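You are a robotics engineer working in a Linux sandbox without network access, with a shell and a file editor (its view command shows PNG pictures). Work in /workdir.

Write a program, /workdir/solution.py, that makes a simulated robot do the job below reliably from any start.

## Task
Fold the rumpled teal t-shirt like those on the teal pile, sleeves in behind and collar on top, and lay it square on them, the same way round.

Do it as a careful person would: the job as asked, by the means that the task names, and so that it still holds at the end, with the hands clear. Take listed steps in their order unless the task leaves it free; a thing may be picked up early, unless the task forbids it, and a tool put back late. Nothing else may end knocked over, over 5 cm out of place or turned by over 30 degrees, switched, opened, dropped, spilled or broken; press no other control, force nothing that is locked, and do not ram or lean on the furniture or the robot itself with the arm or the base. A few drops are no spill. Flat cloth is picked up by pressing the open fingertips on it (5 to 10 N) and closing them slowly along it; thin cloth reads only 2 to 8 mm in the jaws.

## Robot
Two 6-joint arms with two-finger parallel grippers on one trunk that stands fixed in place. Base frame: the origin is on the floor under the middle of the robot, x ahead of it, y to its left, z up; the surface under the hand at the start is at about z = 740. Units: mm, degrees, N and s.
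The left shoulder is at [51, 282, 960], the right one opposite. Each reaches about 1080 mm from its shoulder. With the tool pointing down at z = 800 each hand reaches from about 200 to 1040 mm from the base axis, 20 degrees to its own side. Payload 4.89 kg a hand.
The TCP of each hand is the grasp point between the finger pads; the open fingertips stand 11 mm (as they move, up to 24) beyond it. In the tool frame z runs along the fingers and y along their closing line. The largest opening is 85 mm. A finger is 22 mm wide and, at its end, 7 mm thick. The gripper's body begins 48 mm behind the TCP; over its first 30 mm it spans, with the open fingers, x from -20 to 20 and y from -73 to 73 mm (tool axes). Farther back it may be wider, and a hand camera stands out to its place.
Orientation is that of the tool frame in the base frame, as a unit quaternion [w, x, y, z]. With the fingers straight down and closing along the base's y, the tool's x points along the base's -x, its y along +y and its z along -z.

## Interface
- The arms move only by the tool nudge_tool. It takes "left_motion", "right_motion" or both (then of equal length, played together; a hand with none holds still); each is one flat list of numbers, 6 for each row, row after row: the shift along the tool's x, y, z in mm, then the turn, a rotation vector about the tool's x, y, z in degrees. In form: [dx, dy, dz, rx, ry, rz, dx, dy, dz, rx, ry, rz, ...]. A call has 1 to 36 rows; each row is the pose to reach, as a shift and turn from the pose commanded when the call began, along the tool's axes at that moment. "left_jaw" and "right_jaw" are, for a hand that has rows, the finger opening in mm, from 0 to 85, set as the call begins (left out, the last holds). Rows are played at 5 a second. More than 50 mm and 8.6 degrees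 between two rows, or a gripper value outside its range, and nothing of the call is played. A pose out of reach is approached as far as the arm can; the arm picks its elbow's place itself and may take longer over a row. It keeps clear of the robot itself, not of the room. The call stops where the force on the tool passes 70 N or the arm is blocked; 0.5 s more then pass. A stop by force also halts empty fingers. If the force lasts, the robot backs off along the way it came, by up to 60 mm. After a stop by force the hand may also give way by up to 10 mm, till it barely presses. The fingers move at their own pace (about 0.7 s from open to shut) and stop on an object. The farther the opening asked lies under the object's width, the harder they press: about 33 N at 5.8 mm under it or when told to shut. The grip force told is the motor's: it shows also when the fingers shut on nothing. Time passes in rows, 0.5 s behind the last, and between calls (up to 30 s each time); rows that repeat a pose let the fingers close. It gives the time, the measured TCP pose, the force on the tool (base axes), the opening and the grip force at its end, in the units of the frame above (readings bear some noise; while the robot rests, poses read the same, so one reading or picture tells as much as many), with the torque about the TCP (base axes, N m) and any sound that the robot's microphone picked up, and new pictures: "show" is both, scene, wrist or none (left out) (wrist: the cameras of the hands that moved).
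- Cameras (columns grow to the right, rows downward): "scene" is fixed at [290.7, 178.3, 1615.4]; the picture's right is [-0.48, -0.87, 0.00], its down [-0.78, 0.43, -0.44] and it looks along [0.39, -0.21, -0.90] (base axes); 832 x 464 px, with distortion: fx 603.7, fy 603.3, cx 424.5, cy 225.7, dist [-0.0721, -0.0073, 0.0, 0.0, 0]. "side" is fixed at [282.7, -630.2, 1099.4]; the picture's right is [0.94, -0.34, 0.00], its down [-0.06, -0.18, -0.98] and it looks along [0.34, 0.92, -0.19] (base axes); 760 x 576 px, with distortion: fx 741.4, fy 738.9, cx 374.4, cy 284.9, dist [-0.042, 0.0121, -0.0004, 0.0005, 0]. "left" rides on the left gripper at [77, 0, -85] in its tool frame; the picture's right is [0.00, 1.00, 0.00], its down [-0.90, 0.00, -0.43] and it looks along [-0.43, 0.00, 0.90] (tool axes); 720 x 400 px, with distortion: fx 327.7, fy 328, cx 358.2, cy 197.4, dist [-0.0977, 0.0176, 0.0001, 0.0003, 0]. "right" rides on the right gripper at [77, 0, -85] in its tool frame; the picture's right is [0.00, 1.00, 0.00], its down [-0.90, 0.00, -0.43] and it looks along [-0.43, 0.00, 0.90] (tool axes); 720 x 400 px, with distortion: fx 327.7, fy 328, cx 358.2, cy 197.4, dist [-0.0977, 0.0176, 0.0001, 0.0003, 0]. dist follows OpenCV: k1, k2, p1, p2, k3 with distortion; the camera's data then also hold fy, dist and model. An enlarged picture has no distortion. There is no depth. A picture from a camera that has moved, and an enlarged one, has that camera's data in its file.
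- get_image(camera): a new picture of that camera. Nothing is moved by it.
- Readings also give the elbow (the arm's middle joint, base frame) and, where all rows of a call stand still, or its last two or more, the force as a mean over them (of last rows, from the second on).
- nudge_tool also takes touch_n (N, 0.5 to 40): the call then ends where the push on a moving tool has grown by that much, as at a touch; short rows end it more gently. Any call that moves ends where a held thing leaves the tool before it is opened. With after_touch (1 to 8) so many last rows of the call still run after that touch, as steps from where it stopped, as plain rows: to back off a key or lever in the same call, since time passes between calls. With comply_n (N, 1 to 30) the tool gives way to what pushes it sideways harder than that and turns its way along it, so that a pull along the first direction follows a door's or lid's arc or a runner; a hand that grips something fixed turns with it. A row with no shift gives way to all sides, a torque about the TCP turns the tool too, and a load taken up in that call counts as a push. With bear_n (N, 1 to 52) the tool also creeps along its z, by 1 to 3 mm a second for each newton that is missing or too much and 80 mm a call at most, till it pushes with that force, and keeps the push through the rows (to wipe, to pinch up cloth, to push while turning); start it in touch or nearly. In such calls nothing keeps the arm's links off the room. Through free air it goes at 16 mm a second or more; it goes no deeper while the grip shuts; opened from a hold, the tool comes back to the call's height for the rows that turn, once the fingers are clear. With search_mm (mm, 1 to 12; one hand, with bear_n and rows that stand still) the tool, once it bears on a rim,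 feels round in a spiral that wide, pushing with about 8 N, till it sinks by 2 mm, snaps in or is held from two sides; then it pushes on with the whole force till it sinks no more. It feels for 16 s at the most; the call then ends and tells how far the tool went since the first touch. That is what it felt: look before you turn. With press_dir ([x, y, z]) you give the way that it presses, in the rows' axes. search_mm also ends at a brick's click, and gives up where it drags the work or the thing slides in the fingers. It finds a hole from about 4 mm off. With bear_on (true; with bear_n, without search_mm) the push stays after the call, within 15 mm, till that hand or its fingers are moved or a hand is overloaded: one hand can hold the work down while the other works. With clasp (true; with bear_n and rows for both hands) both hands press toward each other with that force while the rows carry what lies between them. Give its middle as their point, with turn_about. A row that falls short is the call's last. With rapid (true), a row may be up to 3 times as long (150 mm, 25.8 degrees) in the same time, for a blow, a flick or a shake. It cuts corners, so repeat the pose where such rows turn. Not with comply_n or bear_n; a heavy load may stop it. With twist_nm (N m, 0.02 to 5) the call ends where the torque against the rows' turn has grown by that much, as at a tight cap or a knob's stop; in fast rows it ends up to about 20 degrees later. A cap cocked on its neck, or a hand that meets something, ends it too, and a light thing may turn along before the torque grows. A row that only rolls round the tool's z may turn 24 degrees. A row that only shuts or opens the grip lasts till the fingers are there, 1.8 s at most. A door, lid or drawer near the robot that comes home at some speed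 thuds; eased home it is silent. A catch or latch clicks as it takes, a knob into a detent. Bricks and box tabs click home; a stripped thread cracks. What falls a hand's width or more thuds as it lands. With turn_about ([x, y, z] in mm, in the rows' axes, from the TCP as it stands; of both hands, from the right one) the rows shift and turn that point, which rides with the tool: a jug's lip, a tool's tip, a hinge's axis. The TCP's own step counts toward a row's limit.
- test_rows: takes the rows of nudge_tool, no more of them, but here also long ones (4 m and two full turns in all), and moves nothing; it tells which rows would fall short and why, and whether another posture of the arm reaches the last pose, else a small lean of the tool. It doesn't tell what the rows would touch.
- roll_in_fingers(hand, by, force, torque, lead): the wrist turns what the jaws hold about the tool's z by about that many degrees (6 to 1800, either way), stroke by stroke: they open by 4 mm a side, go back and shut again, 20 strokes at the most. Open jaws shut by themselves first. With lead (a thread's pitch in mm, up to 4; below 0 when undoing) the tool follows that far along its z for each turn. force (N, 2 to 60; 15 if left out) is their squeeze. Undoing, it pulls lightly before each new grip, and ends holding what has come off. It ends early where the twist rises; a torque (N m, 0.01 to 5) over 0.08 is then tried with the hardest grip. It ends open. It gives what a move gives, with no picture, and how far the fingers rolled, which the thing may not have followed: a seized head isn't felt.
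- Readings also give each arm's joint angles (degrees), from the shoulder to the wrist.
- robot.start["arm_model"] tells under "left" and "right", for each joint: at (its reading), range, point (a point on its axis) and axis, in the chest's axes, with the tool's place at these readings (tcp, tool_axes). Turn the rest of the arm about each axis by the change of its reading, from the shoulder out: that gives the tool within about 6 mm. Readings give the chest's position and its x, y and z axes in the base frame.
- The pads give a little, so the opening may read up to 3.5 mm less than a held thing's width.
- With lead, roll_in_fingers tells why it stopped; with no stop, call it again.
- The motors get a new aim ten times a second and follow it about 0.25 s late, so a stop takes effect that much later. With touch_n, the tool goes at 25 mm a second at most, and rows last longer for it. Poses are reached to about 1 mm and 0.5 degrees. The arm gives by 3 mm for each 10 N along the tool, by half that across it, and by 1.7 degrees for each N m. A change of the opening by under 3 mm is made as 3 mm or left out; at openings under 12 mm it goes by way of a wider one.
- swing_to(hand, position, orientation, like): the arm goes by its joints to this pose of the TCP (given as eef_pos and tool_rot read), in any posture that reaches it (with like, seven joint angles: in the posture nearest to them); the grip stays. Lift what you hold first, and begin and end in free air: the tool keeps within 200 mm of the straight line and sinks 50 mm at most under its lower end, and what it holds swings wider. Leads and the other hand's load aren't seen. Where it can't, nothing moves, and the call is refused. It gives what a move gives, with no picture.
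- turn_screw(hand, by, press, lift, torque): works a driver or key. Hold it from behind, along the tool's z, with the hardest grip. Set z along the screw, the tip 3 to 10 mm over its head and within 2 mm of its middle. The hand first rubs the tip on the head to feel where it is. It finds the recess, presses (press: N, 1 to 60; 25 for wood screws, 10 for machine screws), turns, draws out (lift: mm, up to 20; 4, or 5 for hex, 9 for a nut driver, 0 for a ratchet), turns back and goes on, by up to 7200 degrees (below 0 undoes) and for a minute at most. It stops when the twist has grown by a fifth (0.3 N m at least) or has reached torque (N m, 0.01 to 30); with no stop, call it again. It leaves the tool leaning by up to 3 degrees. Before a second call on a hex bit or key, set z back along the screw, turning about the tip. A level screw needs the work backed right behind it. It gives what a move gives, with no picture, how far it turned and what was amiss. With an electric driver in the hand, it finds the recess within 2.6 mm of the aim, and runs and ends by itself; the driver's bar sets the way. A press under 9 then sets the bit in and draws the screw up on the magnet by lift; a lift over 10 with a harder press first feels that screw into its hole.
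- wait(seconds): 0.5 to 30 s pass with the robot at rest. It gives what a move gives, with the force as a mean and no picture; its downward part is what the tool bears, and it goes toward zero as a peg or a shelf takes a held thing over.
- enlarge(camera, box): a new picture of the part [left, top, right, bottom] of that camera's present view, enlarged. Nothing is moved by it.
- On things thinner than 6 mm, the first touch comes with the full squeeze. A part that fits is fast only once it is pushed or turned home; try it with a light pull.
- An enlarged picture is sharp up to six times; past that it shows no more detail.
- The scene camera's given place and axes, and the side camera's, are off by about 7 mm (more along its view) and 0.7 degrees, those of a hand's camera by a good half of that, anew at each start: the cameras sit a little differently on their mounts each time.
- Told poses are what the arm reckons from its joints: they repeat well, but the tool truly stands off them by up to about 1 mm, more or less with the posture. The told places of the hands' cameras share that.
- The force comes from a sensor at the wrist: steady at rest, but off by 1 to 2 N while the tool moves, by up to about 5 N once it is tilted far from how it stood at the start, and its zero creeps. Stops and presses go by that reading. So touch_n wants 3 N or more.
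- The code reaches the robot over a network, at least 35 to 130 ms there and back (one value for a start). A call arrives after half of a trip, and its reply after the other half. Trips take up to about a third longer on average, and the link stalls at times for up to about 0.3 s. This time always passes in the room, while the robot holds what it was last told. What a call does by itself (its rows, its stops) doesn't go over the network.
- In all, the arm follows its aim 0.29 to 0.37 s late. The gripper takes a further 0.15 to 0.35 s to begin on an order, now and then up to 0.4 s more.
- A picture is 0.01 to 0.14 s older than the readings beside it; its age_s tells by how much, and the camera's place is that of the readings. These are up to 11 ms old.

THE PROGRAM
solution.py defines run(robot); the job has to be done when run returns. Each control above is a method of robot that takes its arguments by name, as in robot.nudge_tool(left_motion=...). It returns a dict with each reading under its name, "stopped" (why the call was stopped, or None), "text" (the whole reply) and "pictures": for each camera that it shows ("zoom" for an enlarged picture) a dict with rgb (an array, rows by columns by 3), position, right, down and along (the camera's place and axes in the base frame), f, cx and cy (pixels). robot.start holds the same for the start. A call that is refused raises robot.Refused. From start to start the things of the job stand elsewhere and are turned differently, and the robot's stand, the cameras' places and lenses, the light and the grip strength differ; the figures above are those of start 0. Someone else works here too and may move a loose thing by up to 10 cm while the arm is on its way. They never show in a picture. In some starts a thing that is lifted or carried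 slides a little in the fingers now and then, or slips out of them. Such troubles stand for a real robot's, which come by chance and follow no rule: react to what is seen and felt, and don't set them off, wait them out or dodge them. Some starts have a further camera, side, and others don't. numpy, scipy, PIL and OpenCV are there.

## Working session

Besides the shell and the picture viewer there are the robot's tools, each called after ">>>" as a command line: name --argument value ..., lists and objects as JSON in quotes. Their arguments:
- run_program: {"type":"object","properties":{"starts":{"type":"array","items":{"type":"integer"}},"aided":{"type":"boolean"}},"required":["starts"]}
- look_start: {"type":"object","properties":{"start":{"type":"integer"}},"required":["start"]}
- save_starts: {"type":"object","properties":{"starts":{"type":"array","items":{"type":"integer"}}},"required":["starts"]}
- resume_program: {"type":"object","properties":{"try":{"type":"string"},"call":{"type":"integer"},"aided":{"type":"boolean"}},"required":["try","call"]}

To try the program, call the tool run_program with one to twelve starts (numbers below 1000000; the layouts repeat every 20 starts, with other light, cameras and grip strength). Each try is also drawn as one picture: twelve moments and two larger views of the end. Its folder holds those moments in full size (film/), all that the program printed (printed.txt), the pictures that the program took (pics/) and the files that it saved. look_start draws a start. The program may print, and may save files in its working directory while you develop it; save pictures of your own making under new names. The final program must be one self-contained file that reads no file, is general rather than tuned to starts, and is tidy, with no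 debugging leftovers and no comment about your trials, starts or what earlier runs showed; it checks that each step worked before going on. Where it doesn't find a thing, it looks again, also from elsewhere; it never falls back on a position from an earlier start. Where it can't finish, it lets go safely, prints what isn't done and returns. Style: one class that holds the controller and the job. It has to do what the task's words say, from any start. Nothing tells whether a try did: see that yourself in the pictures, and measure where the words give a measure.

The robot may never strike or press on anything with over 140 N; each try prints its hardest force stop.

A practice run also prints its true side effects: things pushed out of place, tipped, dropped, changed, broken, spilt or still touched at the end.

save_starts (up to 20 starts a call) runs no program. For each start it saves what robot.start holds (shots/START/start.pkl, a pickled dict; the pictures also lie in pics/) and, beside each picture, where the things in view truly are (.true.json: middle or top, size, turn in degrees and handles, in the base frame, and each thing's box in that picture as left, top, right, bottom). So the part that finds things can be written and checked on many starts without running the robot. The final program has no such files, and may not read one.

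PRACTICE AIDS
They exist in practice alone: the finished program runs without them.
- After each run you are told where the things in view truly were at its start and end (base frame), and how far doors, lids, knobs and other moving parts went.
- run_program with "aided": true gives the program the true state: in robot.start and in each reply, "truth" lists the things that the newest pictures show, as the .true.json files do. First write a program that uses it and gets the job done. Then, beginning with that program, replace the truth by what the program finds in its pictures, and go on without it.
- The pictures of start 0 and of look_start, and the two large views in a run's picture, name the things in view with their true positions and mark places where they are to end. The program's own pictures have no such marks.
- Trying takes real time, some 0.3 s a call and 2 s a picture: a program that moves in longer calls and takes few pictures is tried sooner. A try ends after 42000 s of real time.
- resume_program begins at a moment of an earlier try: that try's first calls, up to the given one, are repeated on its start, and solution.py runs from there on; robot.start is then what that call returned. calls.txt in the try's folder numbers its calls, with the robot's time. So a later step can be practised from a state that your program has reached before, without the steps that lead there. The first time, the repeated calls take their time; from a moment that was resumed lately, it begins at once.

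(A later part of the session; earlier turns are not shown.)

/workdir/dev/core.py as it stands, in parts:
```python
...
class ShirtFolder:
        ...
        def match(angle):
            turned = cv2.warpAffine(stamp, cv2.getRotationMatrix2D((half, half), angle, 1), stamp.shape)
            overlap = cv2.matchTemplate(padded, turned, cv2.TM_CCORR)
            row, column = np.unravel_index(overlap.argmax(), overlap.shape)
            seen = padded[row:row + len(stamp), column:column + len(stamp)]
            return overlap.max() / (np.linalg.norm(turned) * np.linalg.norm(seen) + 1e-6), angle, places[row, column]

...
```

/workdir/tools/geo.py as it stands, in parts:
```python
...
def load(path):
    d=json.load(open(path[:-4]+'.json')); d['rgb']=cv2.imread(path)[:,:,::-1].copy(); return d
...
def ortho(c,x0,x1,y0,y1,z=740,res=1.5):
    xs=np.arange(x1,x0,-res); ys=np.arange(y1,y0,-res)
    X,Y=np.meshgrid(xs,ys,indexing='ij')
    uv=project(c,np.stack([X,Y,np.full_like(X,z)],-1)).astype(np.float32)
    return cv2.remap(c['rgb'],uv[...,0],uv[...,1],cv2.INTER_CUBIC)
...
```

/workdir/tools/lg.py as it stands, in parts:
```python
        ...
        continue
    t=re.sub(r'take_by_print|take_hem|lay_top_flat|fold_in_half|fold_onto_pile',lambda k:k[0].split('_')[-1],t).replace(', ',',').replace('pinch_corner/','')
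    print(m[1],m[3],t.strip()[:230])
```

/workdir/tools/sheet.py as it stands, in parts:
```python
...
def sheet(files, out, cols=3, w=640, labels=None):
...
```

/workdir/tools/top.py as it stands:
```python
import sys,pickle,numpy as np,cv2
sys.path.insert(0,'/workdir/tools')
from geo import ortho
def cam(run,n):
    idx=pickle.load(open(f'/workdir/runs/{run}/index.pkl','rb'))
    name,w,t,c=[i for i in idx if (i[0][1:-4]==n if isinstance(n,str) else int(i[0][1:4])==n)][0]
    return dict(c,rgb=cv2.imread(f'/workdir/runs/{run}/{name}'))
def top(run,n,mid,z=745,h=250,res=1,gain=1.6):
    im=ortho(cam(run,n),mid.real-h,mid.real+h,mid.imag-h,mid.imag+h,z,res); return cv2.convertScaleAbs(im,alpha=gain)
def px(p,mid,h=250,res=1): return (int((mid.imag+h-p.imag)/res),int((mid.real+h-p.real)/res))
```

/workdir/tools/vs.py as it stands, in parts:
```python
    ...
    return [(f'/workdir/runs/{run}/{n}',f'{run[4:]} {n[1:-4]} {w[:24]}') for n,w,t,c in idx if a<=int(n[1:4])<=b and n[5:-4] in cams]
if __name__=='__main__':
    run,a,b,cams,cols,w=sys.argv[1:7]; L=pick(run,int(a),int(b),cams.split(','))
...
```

View /workdir/view/a.png

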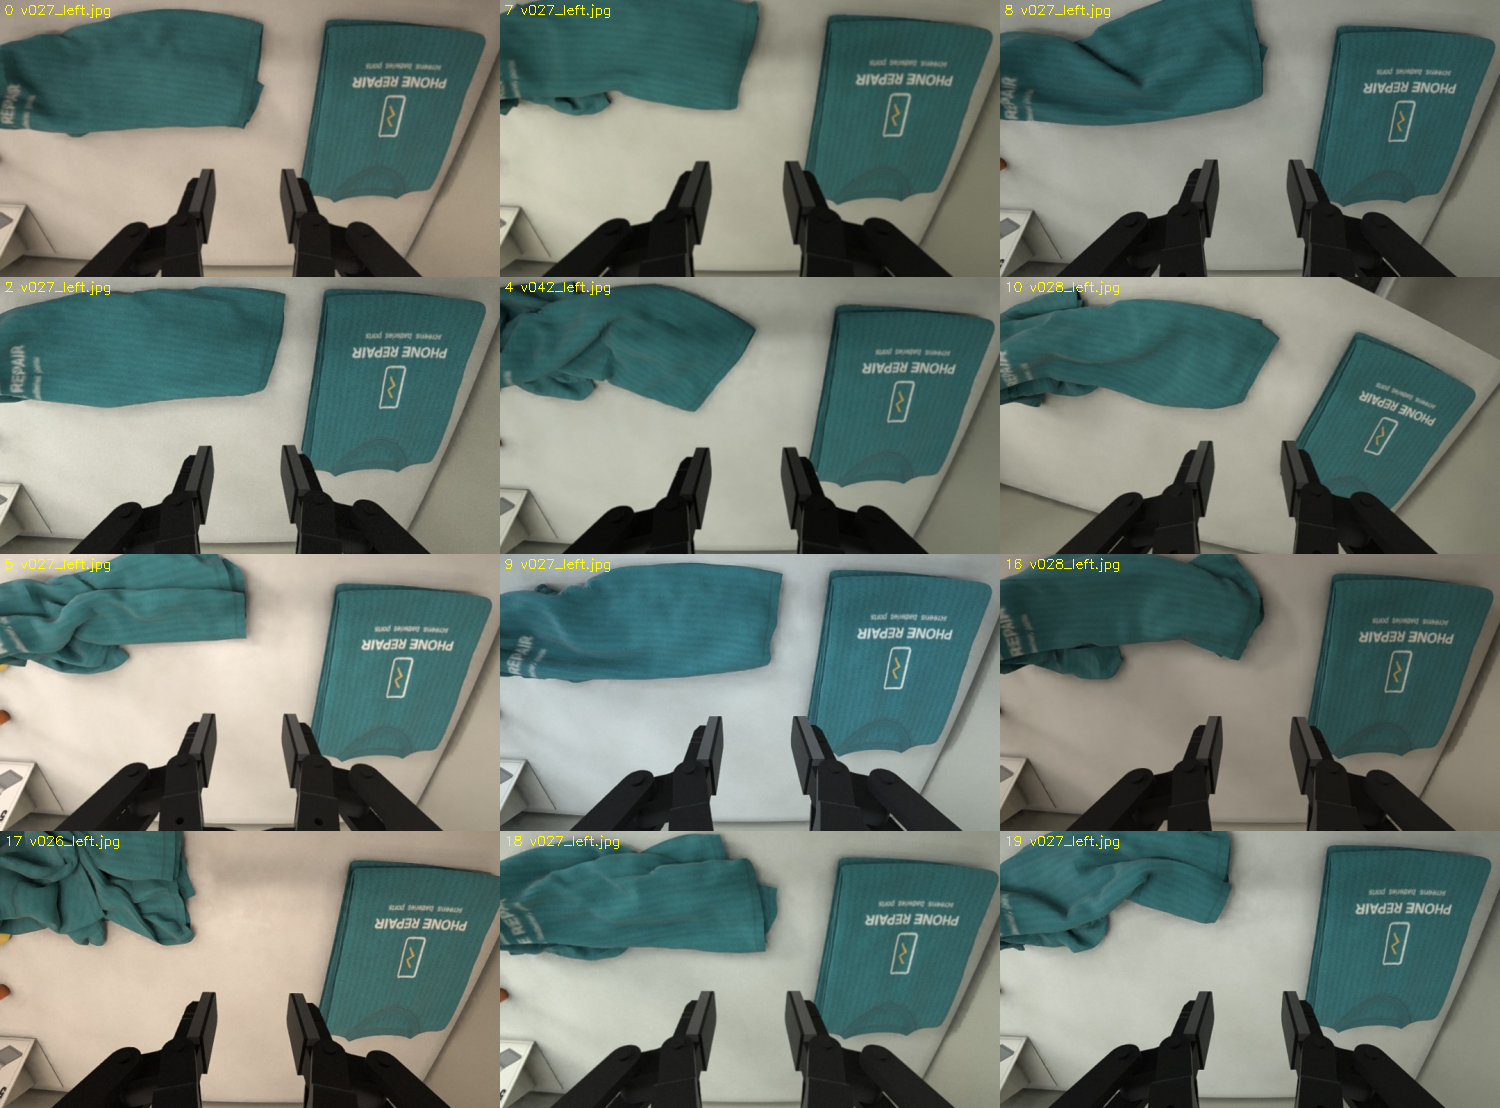

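```bash
cd /workdir; cat dev/batch1.py; ls runs/004_start0; for k in 0 5 7 8 9 18 19 20 25 27 28 29; do echo == $k; grep -o "stop=[^N].*" runs/004_start$k/printed.txt | cut -c1-80 | sort | uniq -c; done; cut -c1-210 runs/004_start20/printed.txt | head -50
```

```text
import sys, os, re
sys.path.insert(0,'/workdir/dev')
from lib0 import *
class Late(Exception): pass
VAR={0:dict(),5:dict(w=25),7:dict(bear=True,w=50),8:dict(yaw=90),9:dict(top=True),18:dict(step=45),19:dict(yaw=90,w=25,top=True),
     20:dict(air=True),25:dict(air=True,w=60),27:dict(step=130,w=30),28:dict(yaw=90,w=60,probe=True),29:dict(top=True,w=50,sleeve=True)}
def run(robot):
    k=int(re.findall(r'\d+',os.getcwd())[-1]); V=dict(w=40,bear=False,yaw=0,top=False,step=85,air=False,probe=False,sleeve=False); V.update(VAR[k])
    f='/workdir/dev/t0'
    if not os.path.exists(f): open(f,'w').write(str(time.time()))
    t0=float(open(f).read()); print('begun after',time.time()-t0,V)
    b=Bot(robot); play=b.play
    def guarded(*a,**kw):
        if time.time()-t0>4500: raise Late()
        return play(*a,**kw)
    b.play=guarded
    try: job(b,robot,V)
    except Late: print('late')
def job(b,robot,V):
    S=dict(step=V['step'],turn=V['step']/6,rapid=V['step']>48); F=dict(step=110,turn=18,rapid=True)
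    state={}
    def truth():
        for t in b.last.get('truth',[]):
            if t['name']=='teal t-shirt': state.update(t)
        b.log('T',state['own_corners'],state['neck'],state['lies_open'])
        return np.array(state['own_corners'])
    truth()
    def pinch(h,p,yaw,extra={}):
        w=V['w']; z=740+{25:24,30:23.5,40:23,50:21.5,60:19.5}[w]
        P=fit(h,(p[0],p[1],z),yaw); up=(P[0]+[0,0,70],P[1])
        b.go({h:up,**extra},{h:(P[0]+[0,0,12],P[1])},{h:P},jaws={h:w},hold=1,show='both',**F)
        if V['bear']: b.jaw({h:0},n=4,bear_n=6,show='both')
        else: b.jaw({h:0},n=4,show='both')
    def side(h,p):
        d=np.array(p)-BASE[h]; return orient(h,p,55,np.degrees(np.arctan2(d[1],d[0])))
    def airgrab(h,p):
        p=np.array(p,float); R=side(h,p); back=R[:,2]*[1,1,0]
        b.go({h:(p-back*200,R)},jaws={h:85},show='both',**F)
        C=truth(); p=C[np.argmin(np.linalg.norm(C-p,axis=1))]+[0,0,15]
        b.go({h:(p+back*8,R)},show='both')
        b.jaw({h:0},n=4,show='both')
    if V['probe']:
        b.go({'left':((600,330,830),DOWN)},jaws={'left':0})
        b.go({'left':((600,330,780),DOWN)},touch_n=10,step=10,hold=0); b.jaw({'left':0},n=3); print(b.last['text'])
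        p=b.pose('left')[0]; b.go({'left':(p+[-20,0,0],DOWN)},step=5,show='both'); print(b.last['truth'])
        b.go({'left':((800,200,860),DOWN)},{'left':((800,200,775),DOWN)})
        b.go({'left':((800,200,740),DOWN)},touch_n=8,step=5); b.jaw({'left':0},n=3)
        for w in (20,40,60,85):
            b.go({'left':((800,200,775),DOWN)},jaws={'left':w},hold=3)
            b.go({'left':((800,200,740),DOWN)},touch_n=8,step=5); b.jaw({'left':w},n=3)
        b.go({'left':((800,200,1000),DOWN)})
    L0=(430,330,1050); lookL=(np.array(L0,float),orient('left',L0,45,-45,az=-50))
    R0=(430,-420,1050); lookR=(np.array(R0,float),orient('right',R0,45,45,az=50))
    g=np.array(state['centre'] if V['top'] else state['neck'],float); g[2]=800 if V['top'] else 772
    b.go({'right':((g[0],g[1],900),DOWN),'left':lookL},jaws={'right':45})
    b.go({'right':(g,DOWN)}); b.jaw({'right':0},n=4)
    if V['air']:
        b.go({'right':fit('right',(g[0],g[1],1000))},{'right':fit('right',(600,-60,1520),30,60)},hold=3,show='both',**S); C=truth(); b.pic('side'); b.pic('left')
        airgrab('left',C[2+np.argmin(np.linalg.norm(C[2:,:2]-[60,420],axis=1))])
        b.go({'right':fit('right',(600,-250,1400),0,20),'left':fit('left',(600,50,1400),-30,55)},**S)
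        b.go({'right':fit('right',(450,-420,1300),0,10)},jaws={'right':85},step=40)
        b.go({'left':fit('left',(600,0,1730),-30,90),'right':lookR},hold=4,show='both',**S); C=truth(); b.pic('side')
        p=b.pose('left')[0]; i=2+np.argmin(C[2:,2]); ell=np.linalg.norm(C[i]-p)
        airgrab('right',C[i])
        b.go({'right':fit('right',(560,-60-ell*.48,1520),30,60),'left':fit('left',(560,-60+ell*.48,1520),-30,60)},hold=3,show='both',**S); truth(); b.pic('side')
        b.go({'right':fit('right',(330,-60-ell*.48,1150),30,20),'left':fit('left',(330,-60+ell*.48,1150),-30,20)},
             {'right':fit('right',(960,-60-ell*.48,830),0,20),'left':fit('left',(960,-60+ell*.48,830),0,20)},show='both',**S); truth(); b.pic('side')
        b.jaw({'left':60,'right':60},n=3)
        b.go({'right':((600,-250,1150),DOWN),'left':((600,150,1150),DOWN)},show='both',**F); truth()
        b.go({'right':((500,-500,1150),DOWN),'left':((550,380,1150),DOWN)},show='both',**F); truth(); b.pic('side')
        return
    b.go({'right':fit('right',(g[0],g[1],1000))},{'right':fit('right',(600,60,1560),30,60)},hold=2,show='both',**S); C=truth(); b.pic('left'); b.pic('side')
    low=C[:,2].min()-25; z=1560-(low-740)
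    b.go({'right':fit('right',(600,60,z),30,30)},{'right':fit('right',(560,-260,z-280),0,10),'left':((540,200,1020),DOWN)},show='both',**S); C=truth()
    i=np.argmax(C[:,1]-3*(C[:,2]-740)); pinch('left',C[i]+[0,-22,0],V['yaw']*-1)
    p=b.pose('left')[0]
    b.go({'right':fit('right',(560,-150,1000)),'left':(p+[0,0,150],None)},**S)
    b.go({'right':(b.pose('right')[0]+[0,0,1],None)},{'right':((500,-380,1100),DOWN)},jaws={'right':70},step=45)
    b.go({'left':fit('left',(600,0,1200),0,20),'right':lookR},{'left':fit('left',(600,-120,1700),-35,80)},hold=3,show='both',**S); C=truth(); b.pic('side')
    p=b.pose('left')[0]; j=np.argmin(C[:,2]); ell=np.linalg.norm(C[j]-p); z=min(1700,740+ell+25); b.log('held',i,'lowest',j,'length',ell)
    b.go({'left':fit('left',(600,-120,z),-35,70)},{'left':fit('left',(580,200,z-280),-20,30),'right':((540,-260,1020),DOWN)},show='both',**S); C=truth()
    j=np.argmin(C[:,1]+3*(C[:,2]-740)); pinch('right',C[j]+[0,22,0],V['yaw'])
    e=(ell-20)*.48
    b.go({'right':fit('right',(600,-60-e,1380),0,20),'left':fit('left',(600,-60+e,1380),0,30,az=20)},hold=3,show='both',**S); truth(); b.pic('side')
    b.go({'right':fit('right',(480,-60-e,1250),0,20),'left':fit('left',(480,-60+e,1250),0,30,az=20)},
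         {'right':fit('right',(950,-60-e,880),0,20),'left':fit('left',(950,-60+e,880),0,20)},show='both',**S); truth(); b.pic('side')
    robot.enlarge(camera='scene',box=[0,0,416,464]); robot.enlarge(camera='scene',box=[416,0,832,464])
calls.txt
film
film.png
pics
printed.txt
solution.py
== 0
== 5
      1 stop=stopped in row 4 (right hand): the held thing left the tool; the commanded 
== 7
== 8
== 9
== 18
      1 stop=stopped in row 15 (right hand): the held thing left the tool; the commanded
== 19
== 20
== 25
== 27
      1 stop=stopped in row 3 (right hand): the held thing left the tool; the commanded 
== 28
      3 stop=stopped in row 4 (left hand): the force on the tool changed by as much as w
      3 stop=stopped in row 5 (left hand): the force on the tool changed by as much as w
== 29
begun after 0.504382848739624 {'w': 40, 'bear': False, 'yaw': 0, 'top': False, 'step': 85, 'air': True, 'probe': False, 'sleeve': False}
[0|0.0] T [[587.0, 97.0, 742.0], [644.0, 37.0, 742.0], [631.0, -55.0, 741.0], [664.0, 143.0, 741.0]] [776.0, -69.0, 742.0] 0.14
[9|2.8] l p[430.0, 330.1, 1050.3] F[0.0, 1.0, 0.2] w85.2 r p[775.6, -68.5, 899.5] F[-0.2, 0.1, -0.2] w45.1 stop=None
[108|4.1] l p[429.8, 330.1, 1050.0] F[0.2, 0.7, 0.3] w85.2 r p[777.0, -69.3, 773.8] F[0.8, 0.0, 3.6] w45.6 stop=None
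[469|7.6] l p[429.8, 330.1, 1050.0] F[0.2, 0.7, 0.3] w85.2 r p[776.8, -69.5, 773.8] F[-0.3, 0.4, 3.4] w7.2 stop=None
[692|10.9] l p[429.9, 330.1, 1049.9] F[-0.2, 0.9, 0.1] w85.2 r p[601.6, -56.9, 1519.4] F[-0.1, 1.8, -1.0] w6.8 stop=None
[692|10.9] T [[635.0, -49.0, 953.0], [577.0, -76.0, 975.0], [642.0, -106.0, 1233.0], [678.0, 17.0, 1218.0]] [657.0, -69.0, 1458.0] 0.08
[699|10.9] [{'name': 'teal t-shirt', 'centre': [604.0, -57.0, 1273.0], 'corners': [[695.0, -57.0, 1478.0], [660.0, 33.0, 1192.0], [504.0, -84.0, 1204.0], [583.0, -176.0, 1261.0]], 'top_z': 1520.0, 'own_corners'
[710|10.9] [{'name': 'teal t-shirt', 'centre': [601.0, -57.0, 1273.0], 'corners': [[695.0, -58.0, 1477.0], [656.0, 38.0, 1193.0], [499.0, -92.0, 1206.0], [583.0, -176.0, 1261.0]], 'top_z': 1520.0, 'own_corners'
[790|12.6] l p[540.7, 106.8, 1217.5] F[-0.4, 1.2, 0.7] w85.2 r p[601.8, -57.4, 1518.7] F[0.0, 1.4, -0.8] w6.8 stop=None
[790|12.6] T [[614.0, -45.0, 951.0], [559.0, -76.0, 974.0], [635.0, -103.0, 1231.0], [665.0, 22.0, 1215.0]] [657.0, -68.0, 1456.0] 0.08
[884|14.2] l p[670.4, 17.8, 1232.0] F[-0.7, 1.1, 1.0] w85.2 r p[601.9, -57.1, 1518.9] F[-0.5, 2.0, -1.0] w6.8 stop=None
[1051|16.7] l p[670.6, 18.0, 1231.6] F[-0.6, 0.8, 0.6] w3.6 r p[602.0, -56.9, 1518.7] F[-0.3, 2.0, -0.7] w6.8 stop=None
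[1151|18.2] l p[599.7, 49.8, 1399.7] F[-0.6, -2.6, -1.1] w3.6 r p[598.5, -249.3, 1401.0] F[-0.4, 4.4, 0.0] w6.8 stop=None
[1259|20.4] l p[600.0, 50.3, 1399.6] F[-0.4, 0.2, -0.8] w3.6 r p[447.8, -420.3, 1301.3] F[0.1, 0.6, -0.1] w84.8 stop=None
[1366|22.9] l p[599.8, 1.2, 1730.6] F[0.3, 1.1, -1.4] w3.6 r p[430.0, -420.9, 1050.7] F[0.0, 1.5, 0.0] w84.8 stop=None
[1366|22.9] T [[672.0, 42.0, 1238.0], [653.0, -5.0, 1008.0], [580.0, -83.0, 1096.0], [618.0, -13.0, 1725.0]] [627.0, 7.0, 1428.0] 0.1
[1372|22.9] [{'name': 'teal t-shirt', 'centre': [608.0, -19.0, 1368.0], 'corners': [[720.0, -90.0, 1189.0], [619.0, 110.0, 1115.0], [500.0, 13.0, 1193.0], [658.0, -133.0, 1139.0]], 'top_z': 1763.0, 'own_corners
[1429|24.5] l p[599.7, 0.9, 1730.6] F[-0.3, 1.2, -1.1] w3.6 r p[441.9, -172.7, 1095.8] F[-0.7, 1.4, 0.2] w84.8 stop=None
[1429|24.5] T [[661.0, 38.0, 1236.0], [650.0, -25.0, 1007.0], [578.0, -96.0, 1098.0], [617.0, -13.0, 1725.0]] [623.0, 0.0, 1427.0] 0.1
[1530|26.9] l p[600.1, 1.3, 1730.5] F[0.0, 1.2, -1.1] w3.6 r p[582.9, -91.8, 1114.1] F[-0.3, 1.6, 0.3] w84.8 stop=None
[1860|34.2] l p[599.9, 1.1, 1730.5] F[-0.2, 1.2, -1.1] w3.6 r p[582.6, -92.3, 1114.4] F[0.0, 1.8, 0.3] w3.1 stop=None
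[1978|36.8] l p[560.1, 247.0, 1520.4] F[-0.5, 0.1, -0.2] w3.6 r p[560.3, -367.9, 1517.8] F[-1.1, 2.2, 0.0] w3.1 stop=None
[1978|36.8] T [[609.0, 164.0, 1009.0], [570.0, -303.0, 1004.0], [563.0, -372.0, 1506.0], [576.0, 243.0, 1505.0]] [576.0, -68.0, 1380.0] 0.15
[1984|36.8] [{'name': 'teal t-shirt', 'centre': [569.0, -65.0, 1334.0], 'corners': [[610.0, -367.0, 1497.0], [612.0, 252.0, 1506.0], [564.0, 247.0, 1504.0], [546.0, -376.0, 1509.0]], 'top_z': 1543.0, 'own_corne
[2202|41.5] l p[962.8, 249.9, 831.7] F[-0.3, 0.0, 0.2] w3.6 r p[960.2, -368.7, 831.5] F[-0.6, 1.2, -0.4] w3.1 stop=None
[2202|41.5] T [[656.0, 145.0, 741.0], [583.0, -292.0, 742.0], [952.0, -369.0, 820.0], [965.0, 249.0, 809.0]] [929.0, -67.0, 742.0] 0.67
[2208|41.5] [{'name': 'teal t-shirt', 'centre': [840.0, -63.0, 763.0], 'corners': [[1000.0, 252.0, 827.0], [593.0, 180.0, 751.0], [542.0, -306.0, 753.0], [983.0, -377.0, 782.0]], 'top_z': 860.0, 'own_corners': 
[2263|44.7] l p[962.8, 250.1, 831.7] F[-0.5, 0.4, 0.7] w60.4 r p[959.3, -369.4, 830.1] F[-0.3, 1.1, -0.1] w60.8 stop=None
[2270|47.3] l p[602.7, 148.7, 1150.5] F[0.0, 0.2, 0.7] w60.4 r p[601.6, -249.0, 1151.9] F[0.0, 0.1, -0.3] w60.8 stop=None
[2270|47.3] T [[656.0, 145.0, 741.0], [583.0, -292.0, 742.0], [1019.0, -399.0, 750.0], [981.0, 259.0, 755.0]] [927.0, -67.0, 742.0] 0.72
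[2277|49.6] l p[548.4, 379.9, 1150.2] F[0.6, 0.2, 0.4] w60.4 r p[499.9, -499.7, 1149.5] F[0.2, 0.6, 0.1] w60.8 stop=None
[2277|49.6] T [[656.0, 145.0, 741.0], [583.0, -292.0, 742.0], [1019.0, -399.0, 750.0], [981.0, 259.0, 755.0]] [927.0, -67.0, 742.0] 0.72
[2279|49.6] [{'name': 'teal t-shirt', 'centre': [845.0, -63.0, 747.0], 'corners': [[1016.0, 253.0, 742.0], [593.0, 180.0, 751.0], [542.0, -306.0, 753.0], [1012.0, -409.0, 750.0]], 'top_z': 776.0, 'own_corners':
```

```bash
cd /workdir; python - <<'EOF'
import re,numpy as np
for k in (0,5,7,8,9,18,19,27,28,29):
    print('==',k); L=R=None
    for l in open(f'runs/004_start{k}/printed.txt'):
        m=re.match(r'\[(\d+)\|([\d.]+)\] l p(\[.*?\]) F(\[.*?\]) w([\d.]+) r p(\[.*?\]) F(\[.*?\]) w([\d.]+) stop=(.*)',l)
        if m:
            L,R=np.array(eval(m[3])),np.array(eval(m[6])); M=m
            if 'left the tool' in l: print('   LOST',m[2],L.round(),R.round(),m[4],m[7],m[5],m[8],round(np.linalg.norm(L-R)))
        m=re.match(r'\[(\d+)\|([\d.]+)\] T (\[\[.*\]\]) (\[.*?\])',l)
        if m and L is not None and max(L[2],R[2])>1300:
            C=np.array(eval(m[3])+[eval(m[4])])
            print('  ',m[2],'w',M[5],M[8],'F',M[4],M[7],'span',round(np.linalg.norm(L-R)),*(('L',np.linalg.norm(C-L,axis=1).round().astype(int)) if float(M[5])<15 else ()),*(('R',np.linalg.norm(C-R,axis=1).round().astype(int)) if float(M[8])<15 else ()),'drop',(max(L[2],R[2])-C[:,2]).round().astype(int))
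EOF
ls runs/004_start0/pics | tail -32 | grep png | tr '\n' ' '
```

```text
== 0
   11.0 w 85.3 5.4 F [1.3, 0.0, -1.5] [2.8, 0.9, 0.6] span 599 R [564 545 283 326  97] drop [564 537 274 307  77]
   31.8 w 6.1 70.0 F [2.8, -0.7, -4.7] [2.1, 1.7, 1.6] span 735 L [ 41 405 722 500 640] drop [-10 386 722 494 638]
   43.3 w 6.1 2.7 F [0.8, -2.2, -2.3] [0.6, 4.1, -1.7] span 673 L [ 45 406 682 507 633] R [682 525  40 421  61] drop [ 36 319  44 319  47]
== 5
   12.1 w 85.3 7.6 F [1.6, 0.0, 0.0] [-1.1, 0.4, -0.3] span 599 R [560 558 344 291  93] drop [560 555 337 280  86]
   29.8 w 1.1 70.7 F [3.2, 1.3, -1.8] [-0.4, 0.4, 0.7] span 735 L [ 27 447 777 519 678] drop [ -9 446 775 519 671]
   LOST 38.4 [ 587.  235. 1302.] [ 604. -218.  970.] [0.9, 0.2, -0.8] [-0.3, 0.1, 0.5] 1.1 0.0 562
   38.4 w 1.1 0.0 F [0.9, 0.2, -0.8] [-0.3, 0.1, 0.5] span 562 L [ 28 487 639 555 632] R [556 507 273 496 286] drop [ 18 485 561 555 560]
== 7
   10.6 w 85.2 7.2 F [2.2, 0.8, 0.5] [0.1, 6.3, -1.3] span 598 R [557 555 346 290  93] drop [557 552 336 281  77]
   29.9 w 4.8 70.4 F [1.2, 0.9, -1.8] [1.0, 4.4, 0.6] span 737 L [ 31 326 711 487 642] drop [-11 324 710 469 634]
   42.0 w 4.8 4.0 F [-0.2, -6.7, -0.6] [-0.1, 6.6, -0.7] span 659 L [ 33 360 660 489 668] R [665 516  67 453 138] drop [ 25 281  68 334 135]
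== 8
   10.6 w 85.2 6.0 F [-0.2, 1.8, -1.2] [-2.8, 0.8, -2.1] span 601 R [566 566 333 303  81] drop [563 561 322 291  60]
   29.2 w 3.6 70.4 F [-1.1, 2.4, -3.8] [-2.2, 0.6, -0.7] span 737 L [398  40 468 694 605] drop [388  19 465 693 596]
   44.2 w 6.4 6.0 F [-0.6, -37.3, -2.2] [-0.9, 36.8, -1.2] span 621 L [405  40 468 704 623] R [488 622 344 305 163] drop [322  40 262 312 171]
== 9
   14.0 w 85.0 6.2 F [-0.8, -0.8, 0.7] [1.4, -1.4, -0.9] span 602 R [390 252 353 528 416] drop [388 251 353 518 407]
   34.0 w 3.9 71.0 F [-2.0, -0.7, 0.7] [1.4, -1.7, 0.7] span 736 L [495 709 640  29 327] drop [487 708 633  -3 312]
   47.7 w 3.5 5.1 F [-0.8, -11.2, -0.1] [0.3, 11.3, -0.4] span 651 L [532 673 692  31 374] R [412  55 157 664 377] drop [339  53 136  24 179]
== 18
   14.1 w 85.1 7.2 F [1.7, 2.8, -0.4] [-0.4, 1.9, -1.6] span 602 R [561 559 343 285  87] drop [559 554 334 280  75]
   34.9 w 4.0 70.4 F [2.7, 4.5, -3.0] [-0.1, 2.1, -0.2] span 737 L [ 29 435 759 535 687] drop [-12 432 759 529 677]
   LOST 51.2 [ 599.  287. 1370.] [ 606. -391. 1326.] [1.2, 0.4, -2.2] [-0.1, 0.9, 0.1] 3.5 0.0 680
   51.2 w 3.5 0.0 F [1.2, 0.4, -2.2] [-0.1, 0.9, 0.1] span 680 L [ 29 456 638 552 640] R [684 851 817 842 816] drop [ 20 444 628 552 624]
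== 19
   10.1 w 85.1 5.5 F [-0.1, -1.9, 0.3] [-0.4, 0.6, 0.2] span 602 R [294 229 277 355 348] drop [289 215 266 353 322]
   32.1 w 2.8 69.9 F [1.8, -4.0, 0.6] [0.1, 0.6, 1.8] span 736 L [500 560 376 188 141] drop [498 549 374 187 138]
   48.9 w 2.3 2.3 F [0.4, -1.2, -0.9] [-0.1, 1.1, -0.1] span 517 L [535 520 418 237 179] R [471  70 494 556 586] drop [431  74 360 237 171]
== 27
   9.8 w 85.2 7.2 F [-1.1, -0.9, -0.5] [-2.7, -0.4, 0.4] span 603 R [561 561 346 294  92] drop [558 554 336 288  80]
   29.0 w 3.2 70.8 F [0.4, -1.3, -0.5] [-2.4, -0.5, 1.3] span 736 L [ 35 409 746 525 672] drop [ 12 401 745 516 666]
   LOST 41.2 [ 589.  241. 1299.] [ 583. -242. 1048.] [0.8, 0.3, -1.0] [-0.1, -0.4, -0.7] 2.8 0.0 544
== 28
   41.2 w 84.8 5.6 F [1.1, -1.0, 1.4] [1.7, -0.9, 0.5] span 598 R [586 595 350 307  76] drop [584 587 342 291  52]
   59.2 w 3.6 70.4 F [-0.1, -1.8, 0.1] [0.9, -0.3, 1.4] span 737 L [407  24 500 730 644] drop [398   8 486 726 640]
   70.4 w 3.6 4.0 F [0.3, -4.0, -0.2] [0.8, 3.7, -0.7] span 678 L [430  25 509 677 669] R [446 681 644  33 350] drop [282  24 458  38 342]
== 29
   11.1 w 85.0 6.3 F [-0.1, 0.7, -0.8] [1.6, -0.3, -0.5] span 601 R [404 249 313 517 365] drop [404 240 311 512 356]
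   29.0 w 3.8 70.7 F [0.3, 1.2, -6.0] [2.0, -0.4, 1.0] span 736 L [486 699 630  27 318] drop [474 696 612  -8 306]
   44.6 w 3.8 3.5 F [-0.8, -0.8, -0.8] [1.0, 1.5, 0.0] span 647 L [506 741 648  27 362] R [774 564  26 652 358] drop [500 547  27  22 156]
016_right.png 016_scene.png 017_right.png 017_scene.png 018_right.png 018_scene.png 019_left.png 019_right.png 019_scene.png 020_side.png 021_left.png 021_right.png 021_scene.png 022_side.png 023_zoom.png 024_zoom.png 
```

```bash
cd /workdir; python - <<'EOF'
import sys,re,glob,json; sys.path.insert(0,'tools')
from top import *; from sheet import sheet; import geo
ims=[];labs=[]
for k in (0,7,8,2,4,10,5,9,16,17,18,19):
    r=f'008_start{k}'; idx=pickle.load(open(f'runs/{r}/index.pkl','rb'))
    n=[i for i in idx if i[1]=='take_by_print' and i[0].endswith('left.jpg')][0][0]
    T=None
    for l in open(f'runs/{r}/log.txt'):
        m=re.match(r'\[(\d+)\|',l)
        if m and int(m[1])<=int(n[1:4]) and 'TRUTH' in l: T=eval(l[l.index('{'):])
    C=np.array(T['own_corners']); mid=complex(*C[:2,:2].mean(0))-60j
    im=top(r,n[1:-4],mid,748,170,1,1.3)
    for i,c in enumerate(C[:2]): cv2.circle(im,px(complex(*c[:2]),mid,170),4,(0,0,255) if c[2]<746 else (0,255,255),-1)
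    ims.append(im); labs.append(f'{k}')
for k in (0,5,7,8,18,27):
    r=f'runs/004_start{k}'; lines=open(r+'/printed.txt').read().split('\n')
    Ts=[eval(re.match(r'.*? T (\[\[.*\]\])',l)[1]) for l in lines if re.match(r'\[.*?\] T ',l)]; C=np.array(Ts[2]); mid=complex(*C[:2,:2].mean(0))-60j
    fs=[f for f in sorted(glob.glob(r+'/pics/*_left.png')) if abs(json.load(open(f[:-4]+'.json'))['position'][2]-1105)<6]
    c=geo.load(fs[0]); c['rgb']=c['rgb'][...,::-1].copy()
    im=cv2.convertScaleAbs(geo.ortho(c,mid.real-170,mid.real+170,mid.imag-170,mid.imag+170,748,1),alpha=1.3)
    for i,c in enumerate(C[:2]): cv2.circle(im,px(complex(*c[:2]),mid,170),4,(0,0,255) if c[2]<746 else (0,255,255),-1)
    ims.append(im); labs.append(f'old {k}')
sheet(ims,'view/a.png',6,300,labs)
EOF
```

```text
(no output)
```

View /workdir/view/a.png

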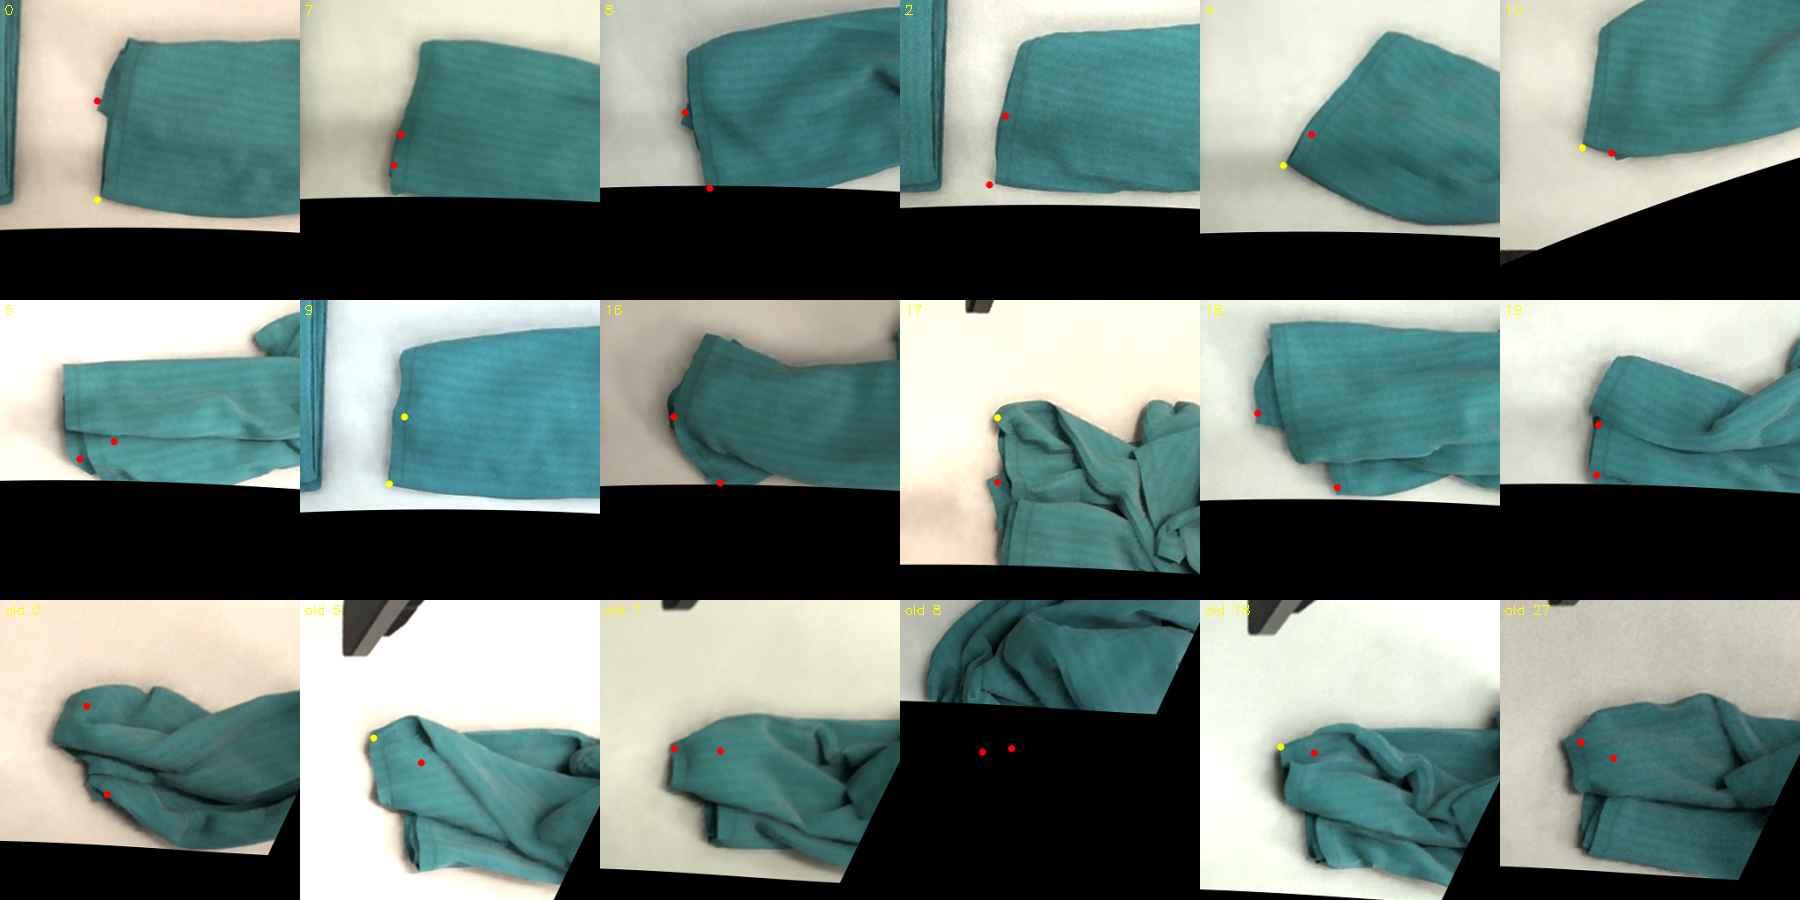

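```bash
cd /workdir; cat > tools/regrips.py <<'EOF'
import sys,re,glob,json; sys.path.insert(0,'/workdir/tools')
from top import *; from sheet import sheet; import geo
def truth_at(r,n):
    T=None
    for l in open(f'/workdir/runs/{r}/log.txt'):
        m=re.match(r'\[(\d+)\|',l)
        if m and int(m[1])<=n and 'TRUTH' in l: T=eval(l[l.index('{'):])
    return T
def regrips(r,H=220):
    idx=pickle.load(open(f'/workdir/runs/{r}/index.pkl','rb')); out=[]
    for l in open(f'/workdir/runs/{r}/log.txt'):
        m=re.match(r'\[(\d+)\|.*corner \((.*?)\)',l)
        if not m: continue
        n=int(m[1]); P=[i for i in idx if int(i[0][1:4])==n and i[0][5:-4] in('left','right')]
        if len(P)!=1: continue
        tip=complex(m[2]); mid=tip+90; im=top(r,n,mid,746,H,1.3,1.3); C=np.array(truth_at(r,n)['own_corners'])
        for i,c in enumerate(C): cv2.circle(im,px(complex(*c[:2]),mid,H,1.3),4,(0,0,255) if i<2 else (255,0,0),-1)
        cv2.drawMarker(im,px(tip,mid,H,1.3),(0,255,255),0,10); out.append((im,f'{r[4:]} {n} {P[0][0][5:-4]}'))
    return out
if __name__=='__main__':
    L=[]
    for r in sys.argv[2:]: L+=regrips(r)[:int(sys.argv[1])]
    sheet([a for a,b in L],'/workdir/view/a.png',6,300,[b for a,b in L])
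EOF
python tools/regrips.py 2 008_start{0,7,8,2,4,10,5,9,16,18,17,19}
```

```text
(no output)
```

View /workdir/view/a.png

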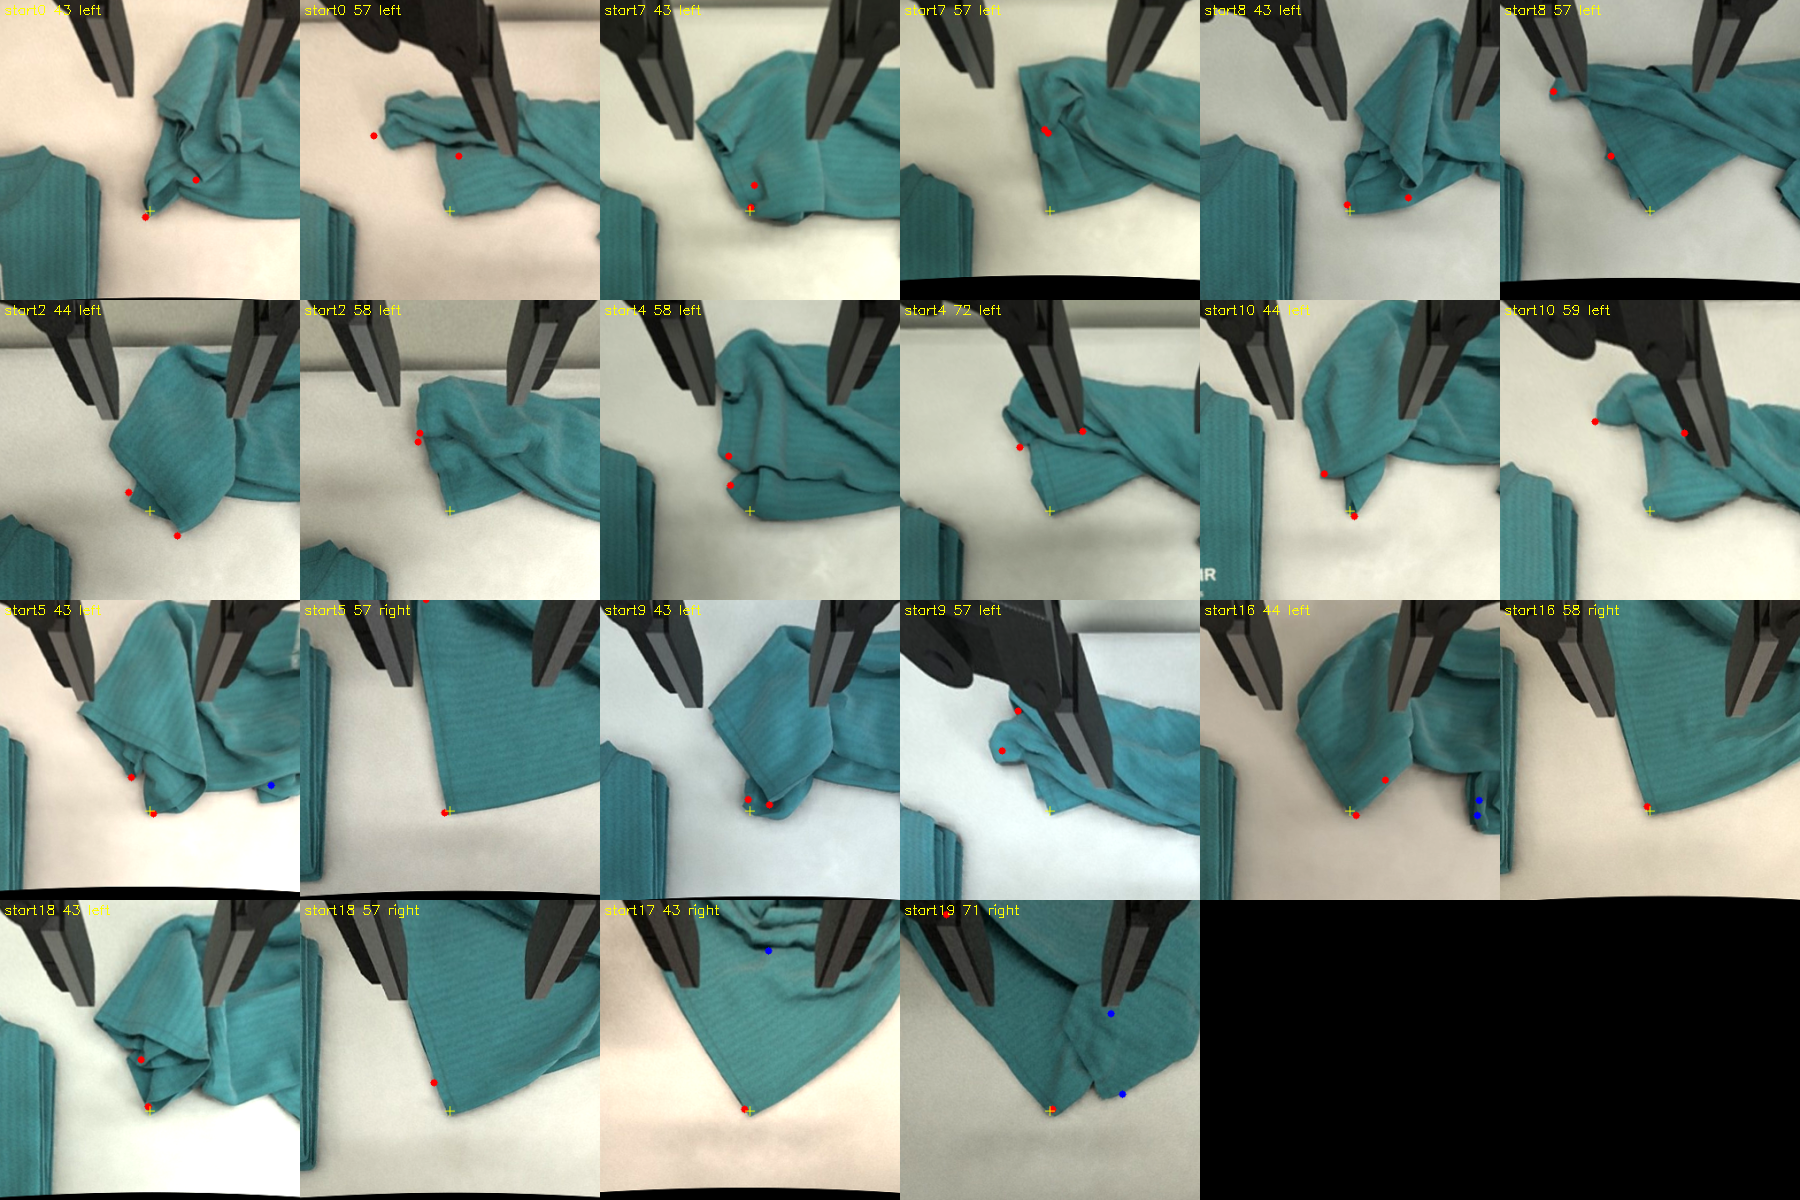

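```bash
cd /workdir; python - <<'EOF'
import sys; sys.path.insert(0,'tools')
from regrips import *
L=[]
for k in (0,7,8,2,4,10): L+=regrips(f'008_start{k}',260)[2:4]
sheet([a for a,b in L],'view/a.png',4,420,[b for a,b in L])
EOF
```

```text
(no output)
```

View /workdir/view/a.png

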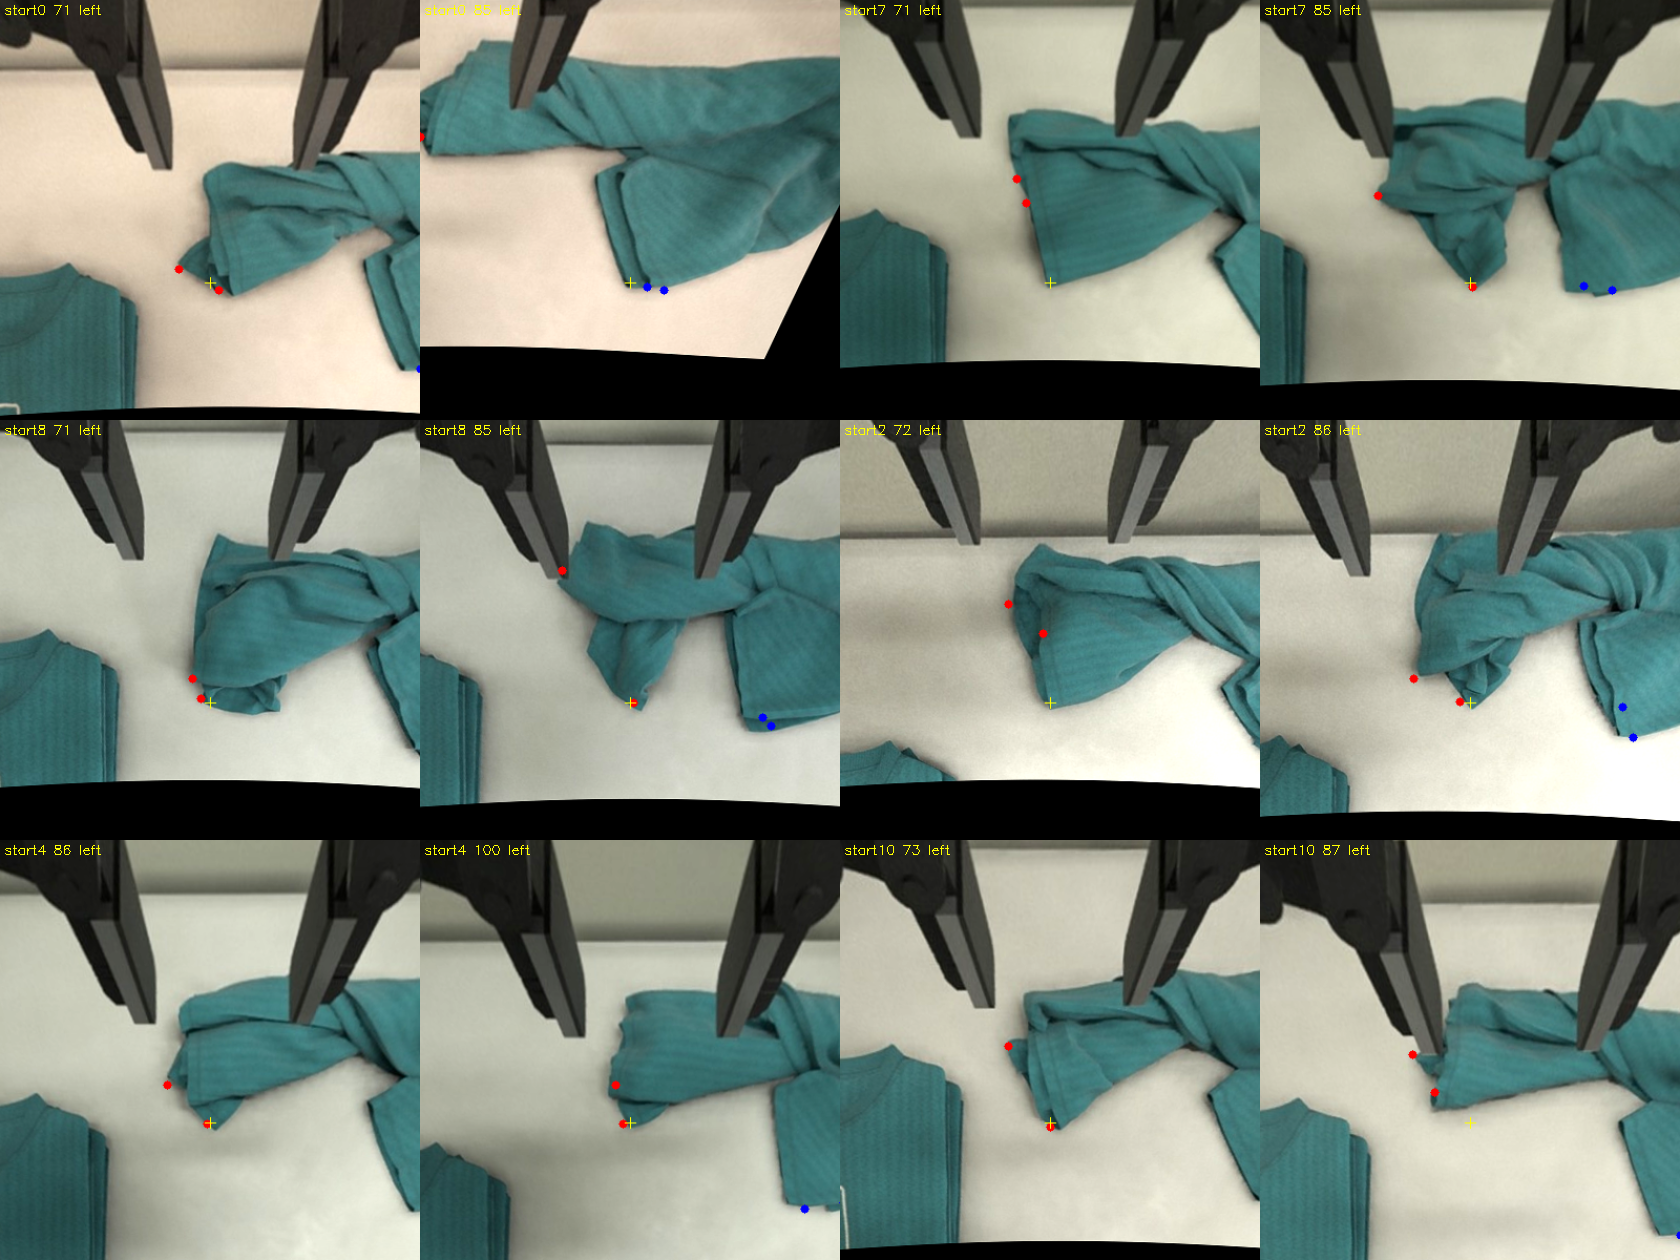

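```bash
cd /workdir; python - <<'EOF'
import sys; sys.path.insert(0,'tools')
from regrips import *
ims=[];labs=[]
for k,n in ((0,17),(0,19),(5,19),(16,20),(19,45),(19,47)):
    r=f'008_start{k}'; idx=pickle.load(open(f'runs/{r}/index.pkl','rb'))
    n=min((int(i[0][1:4]) for i in idx if i[0][5:-4] in('left','right') and int(i[0][1:4])>=n))
    T=truth_at(r,n); mid=complex(*T['centre'][:2]); im=top(r,n,mid,785,200,.7,1.8)
    for i,c in enumerate(T['own_corners']+[T['neck']]): cv2.putText(im,'0123N'[i],px(complex(*c[:2]),mid,200,.7),0,.6,(0,0,255),2)
    ims.append(im); labs.append(f'{k} {n}')
sheet(ims,'view/a.png',3,570,labs)
EOF
```

```text
(no output)
```

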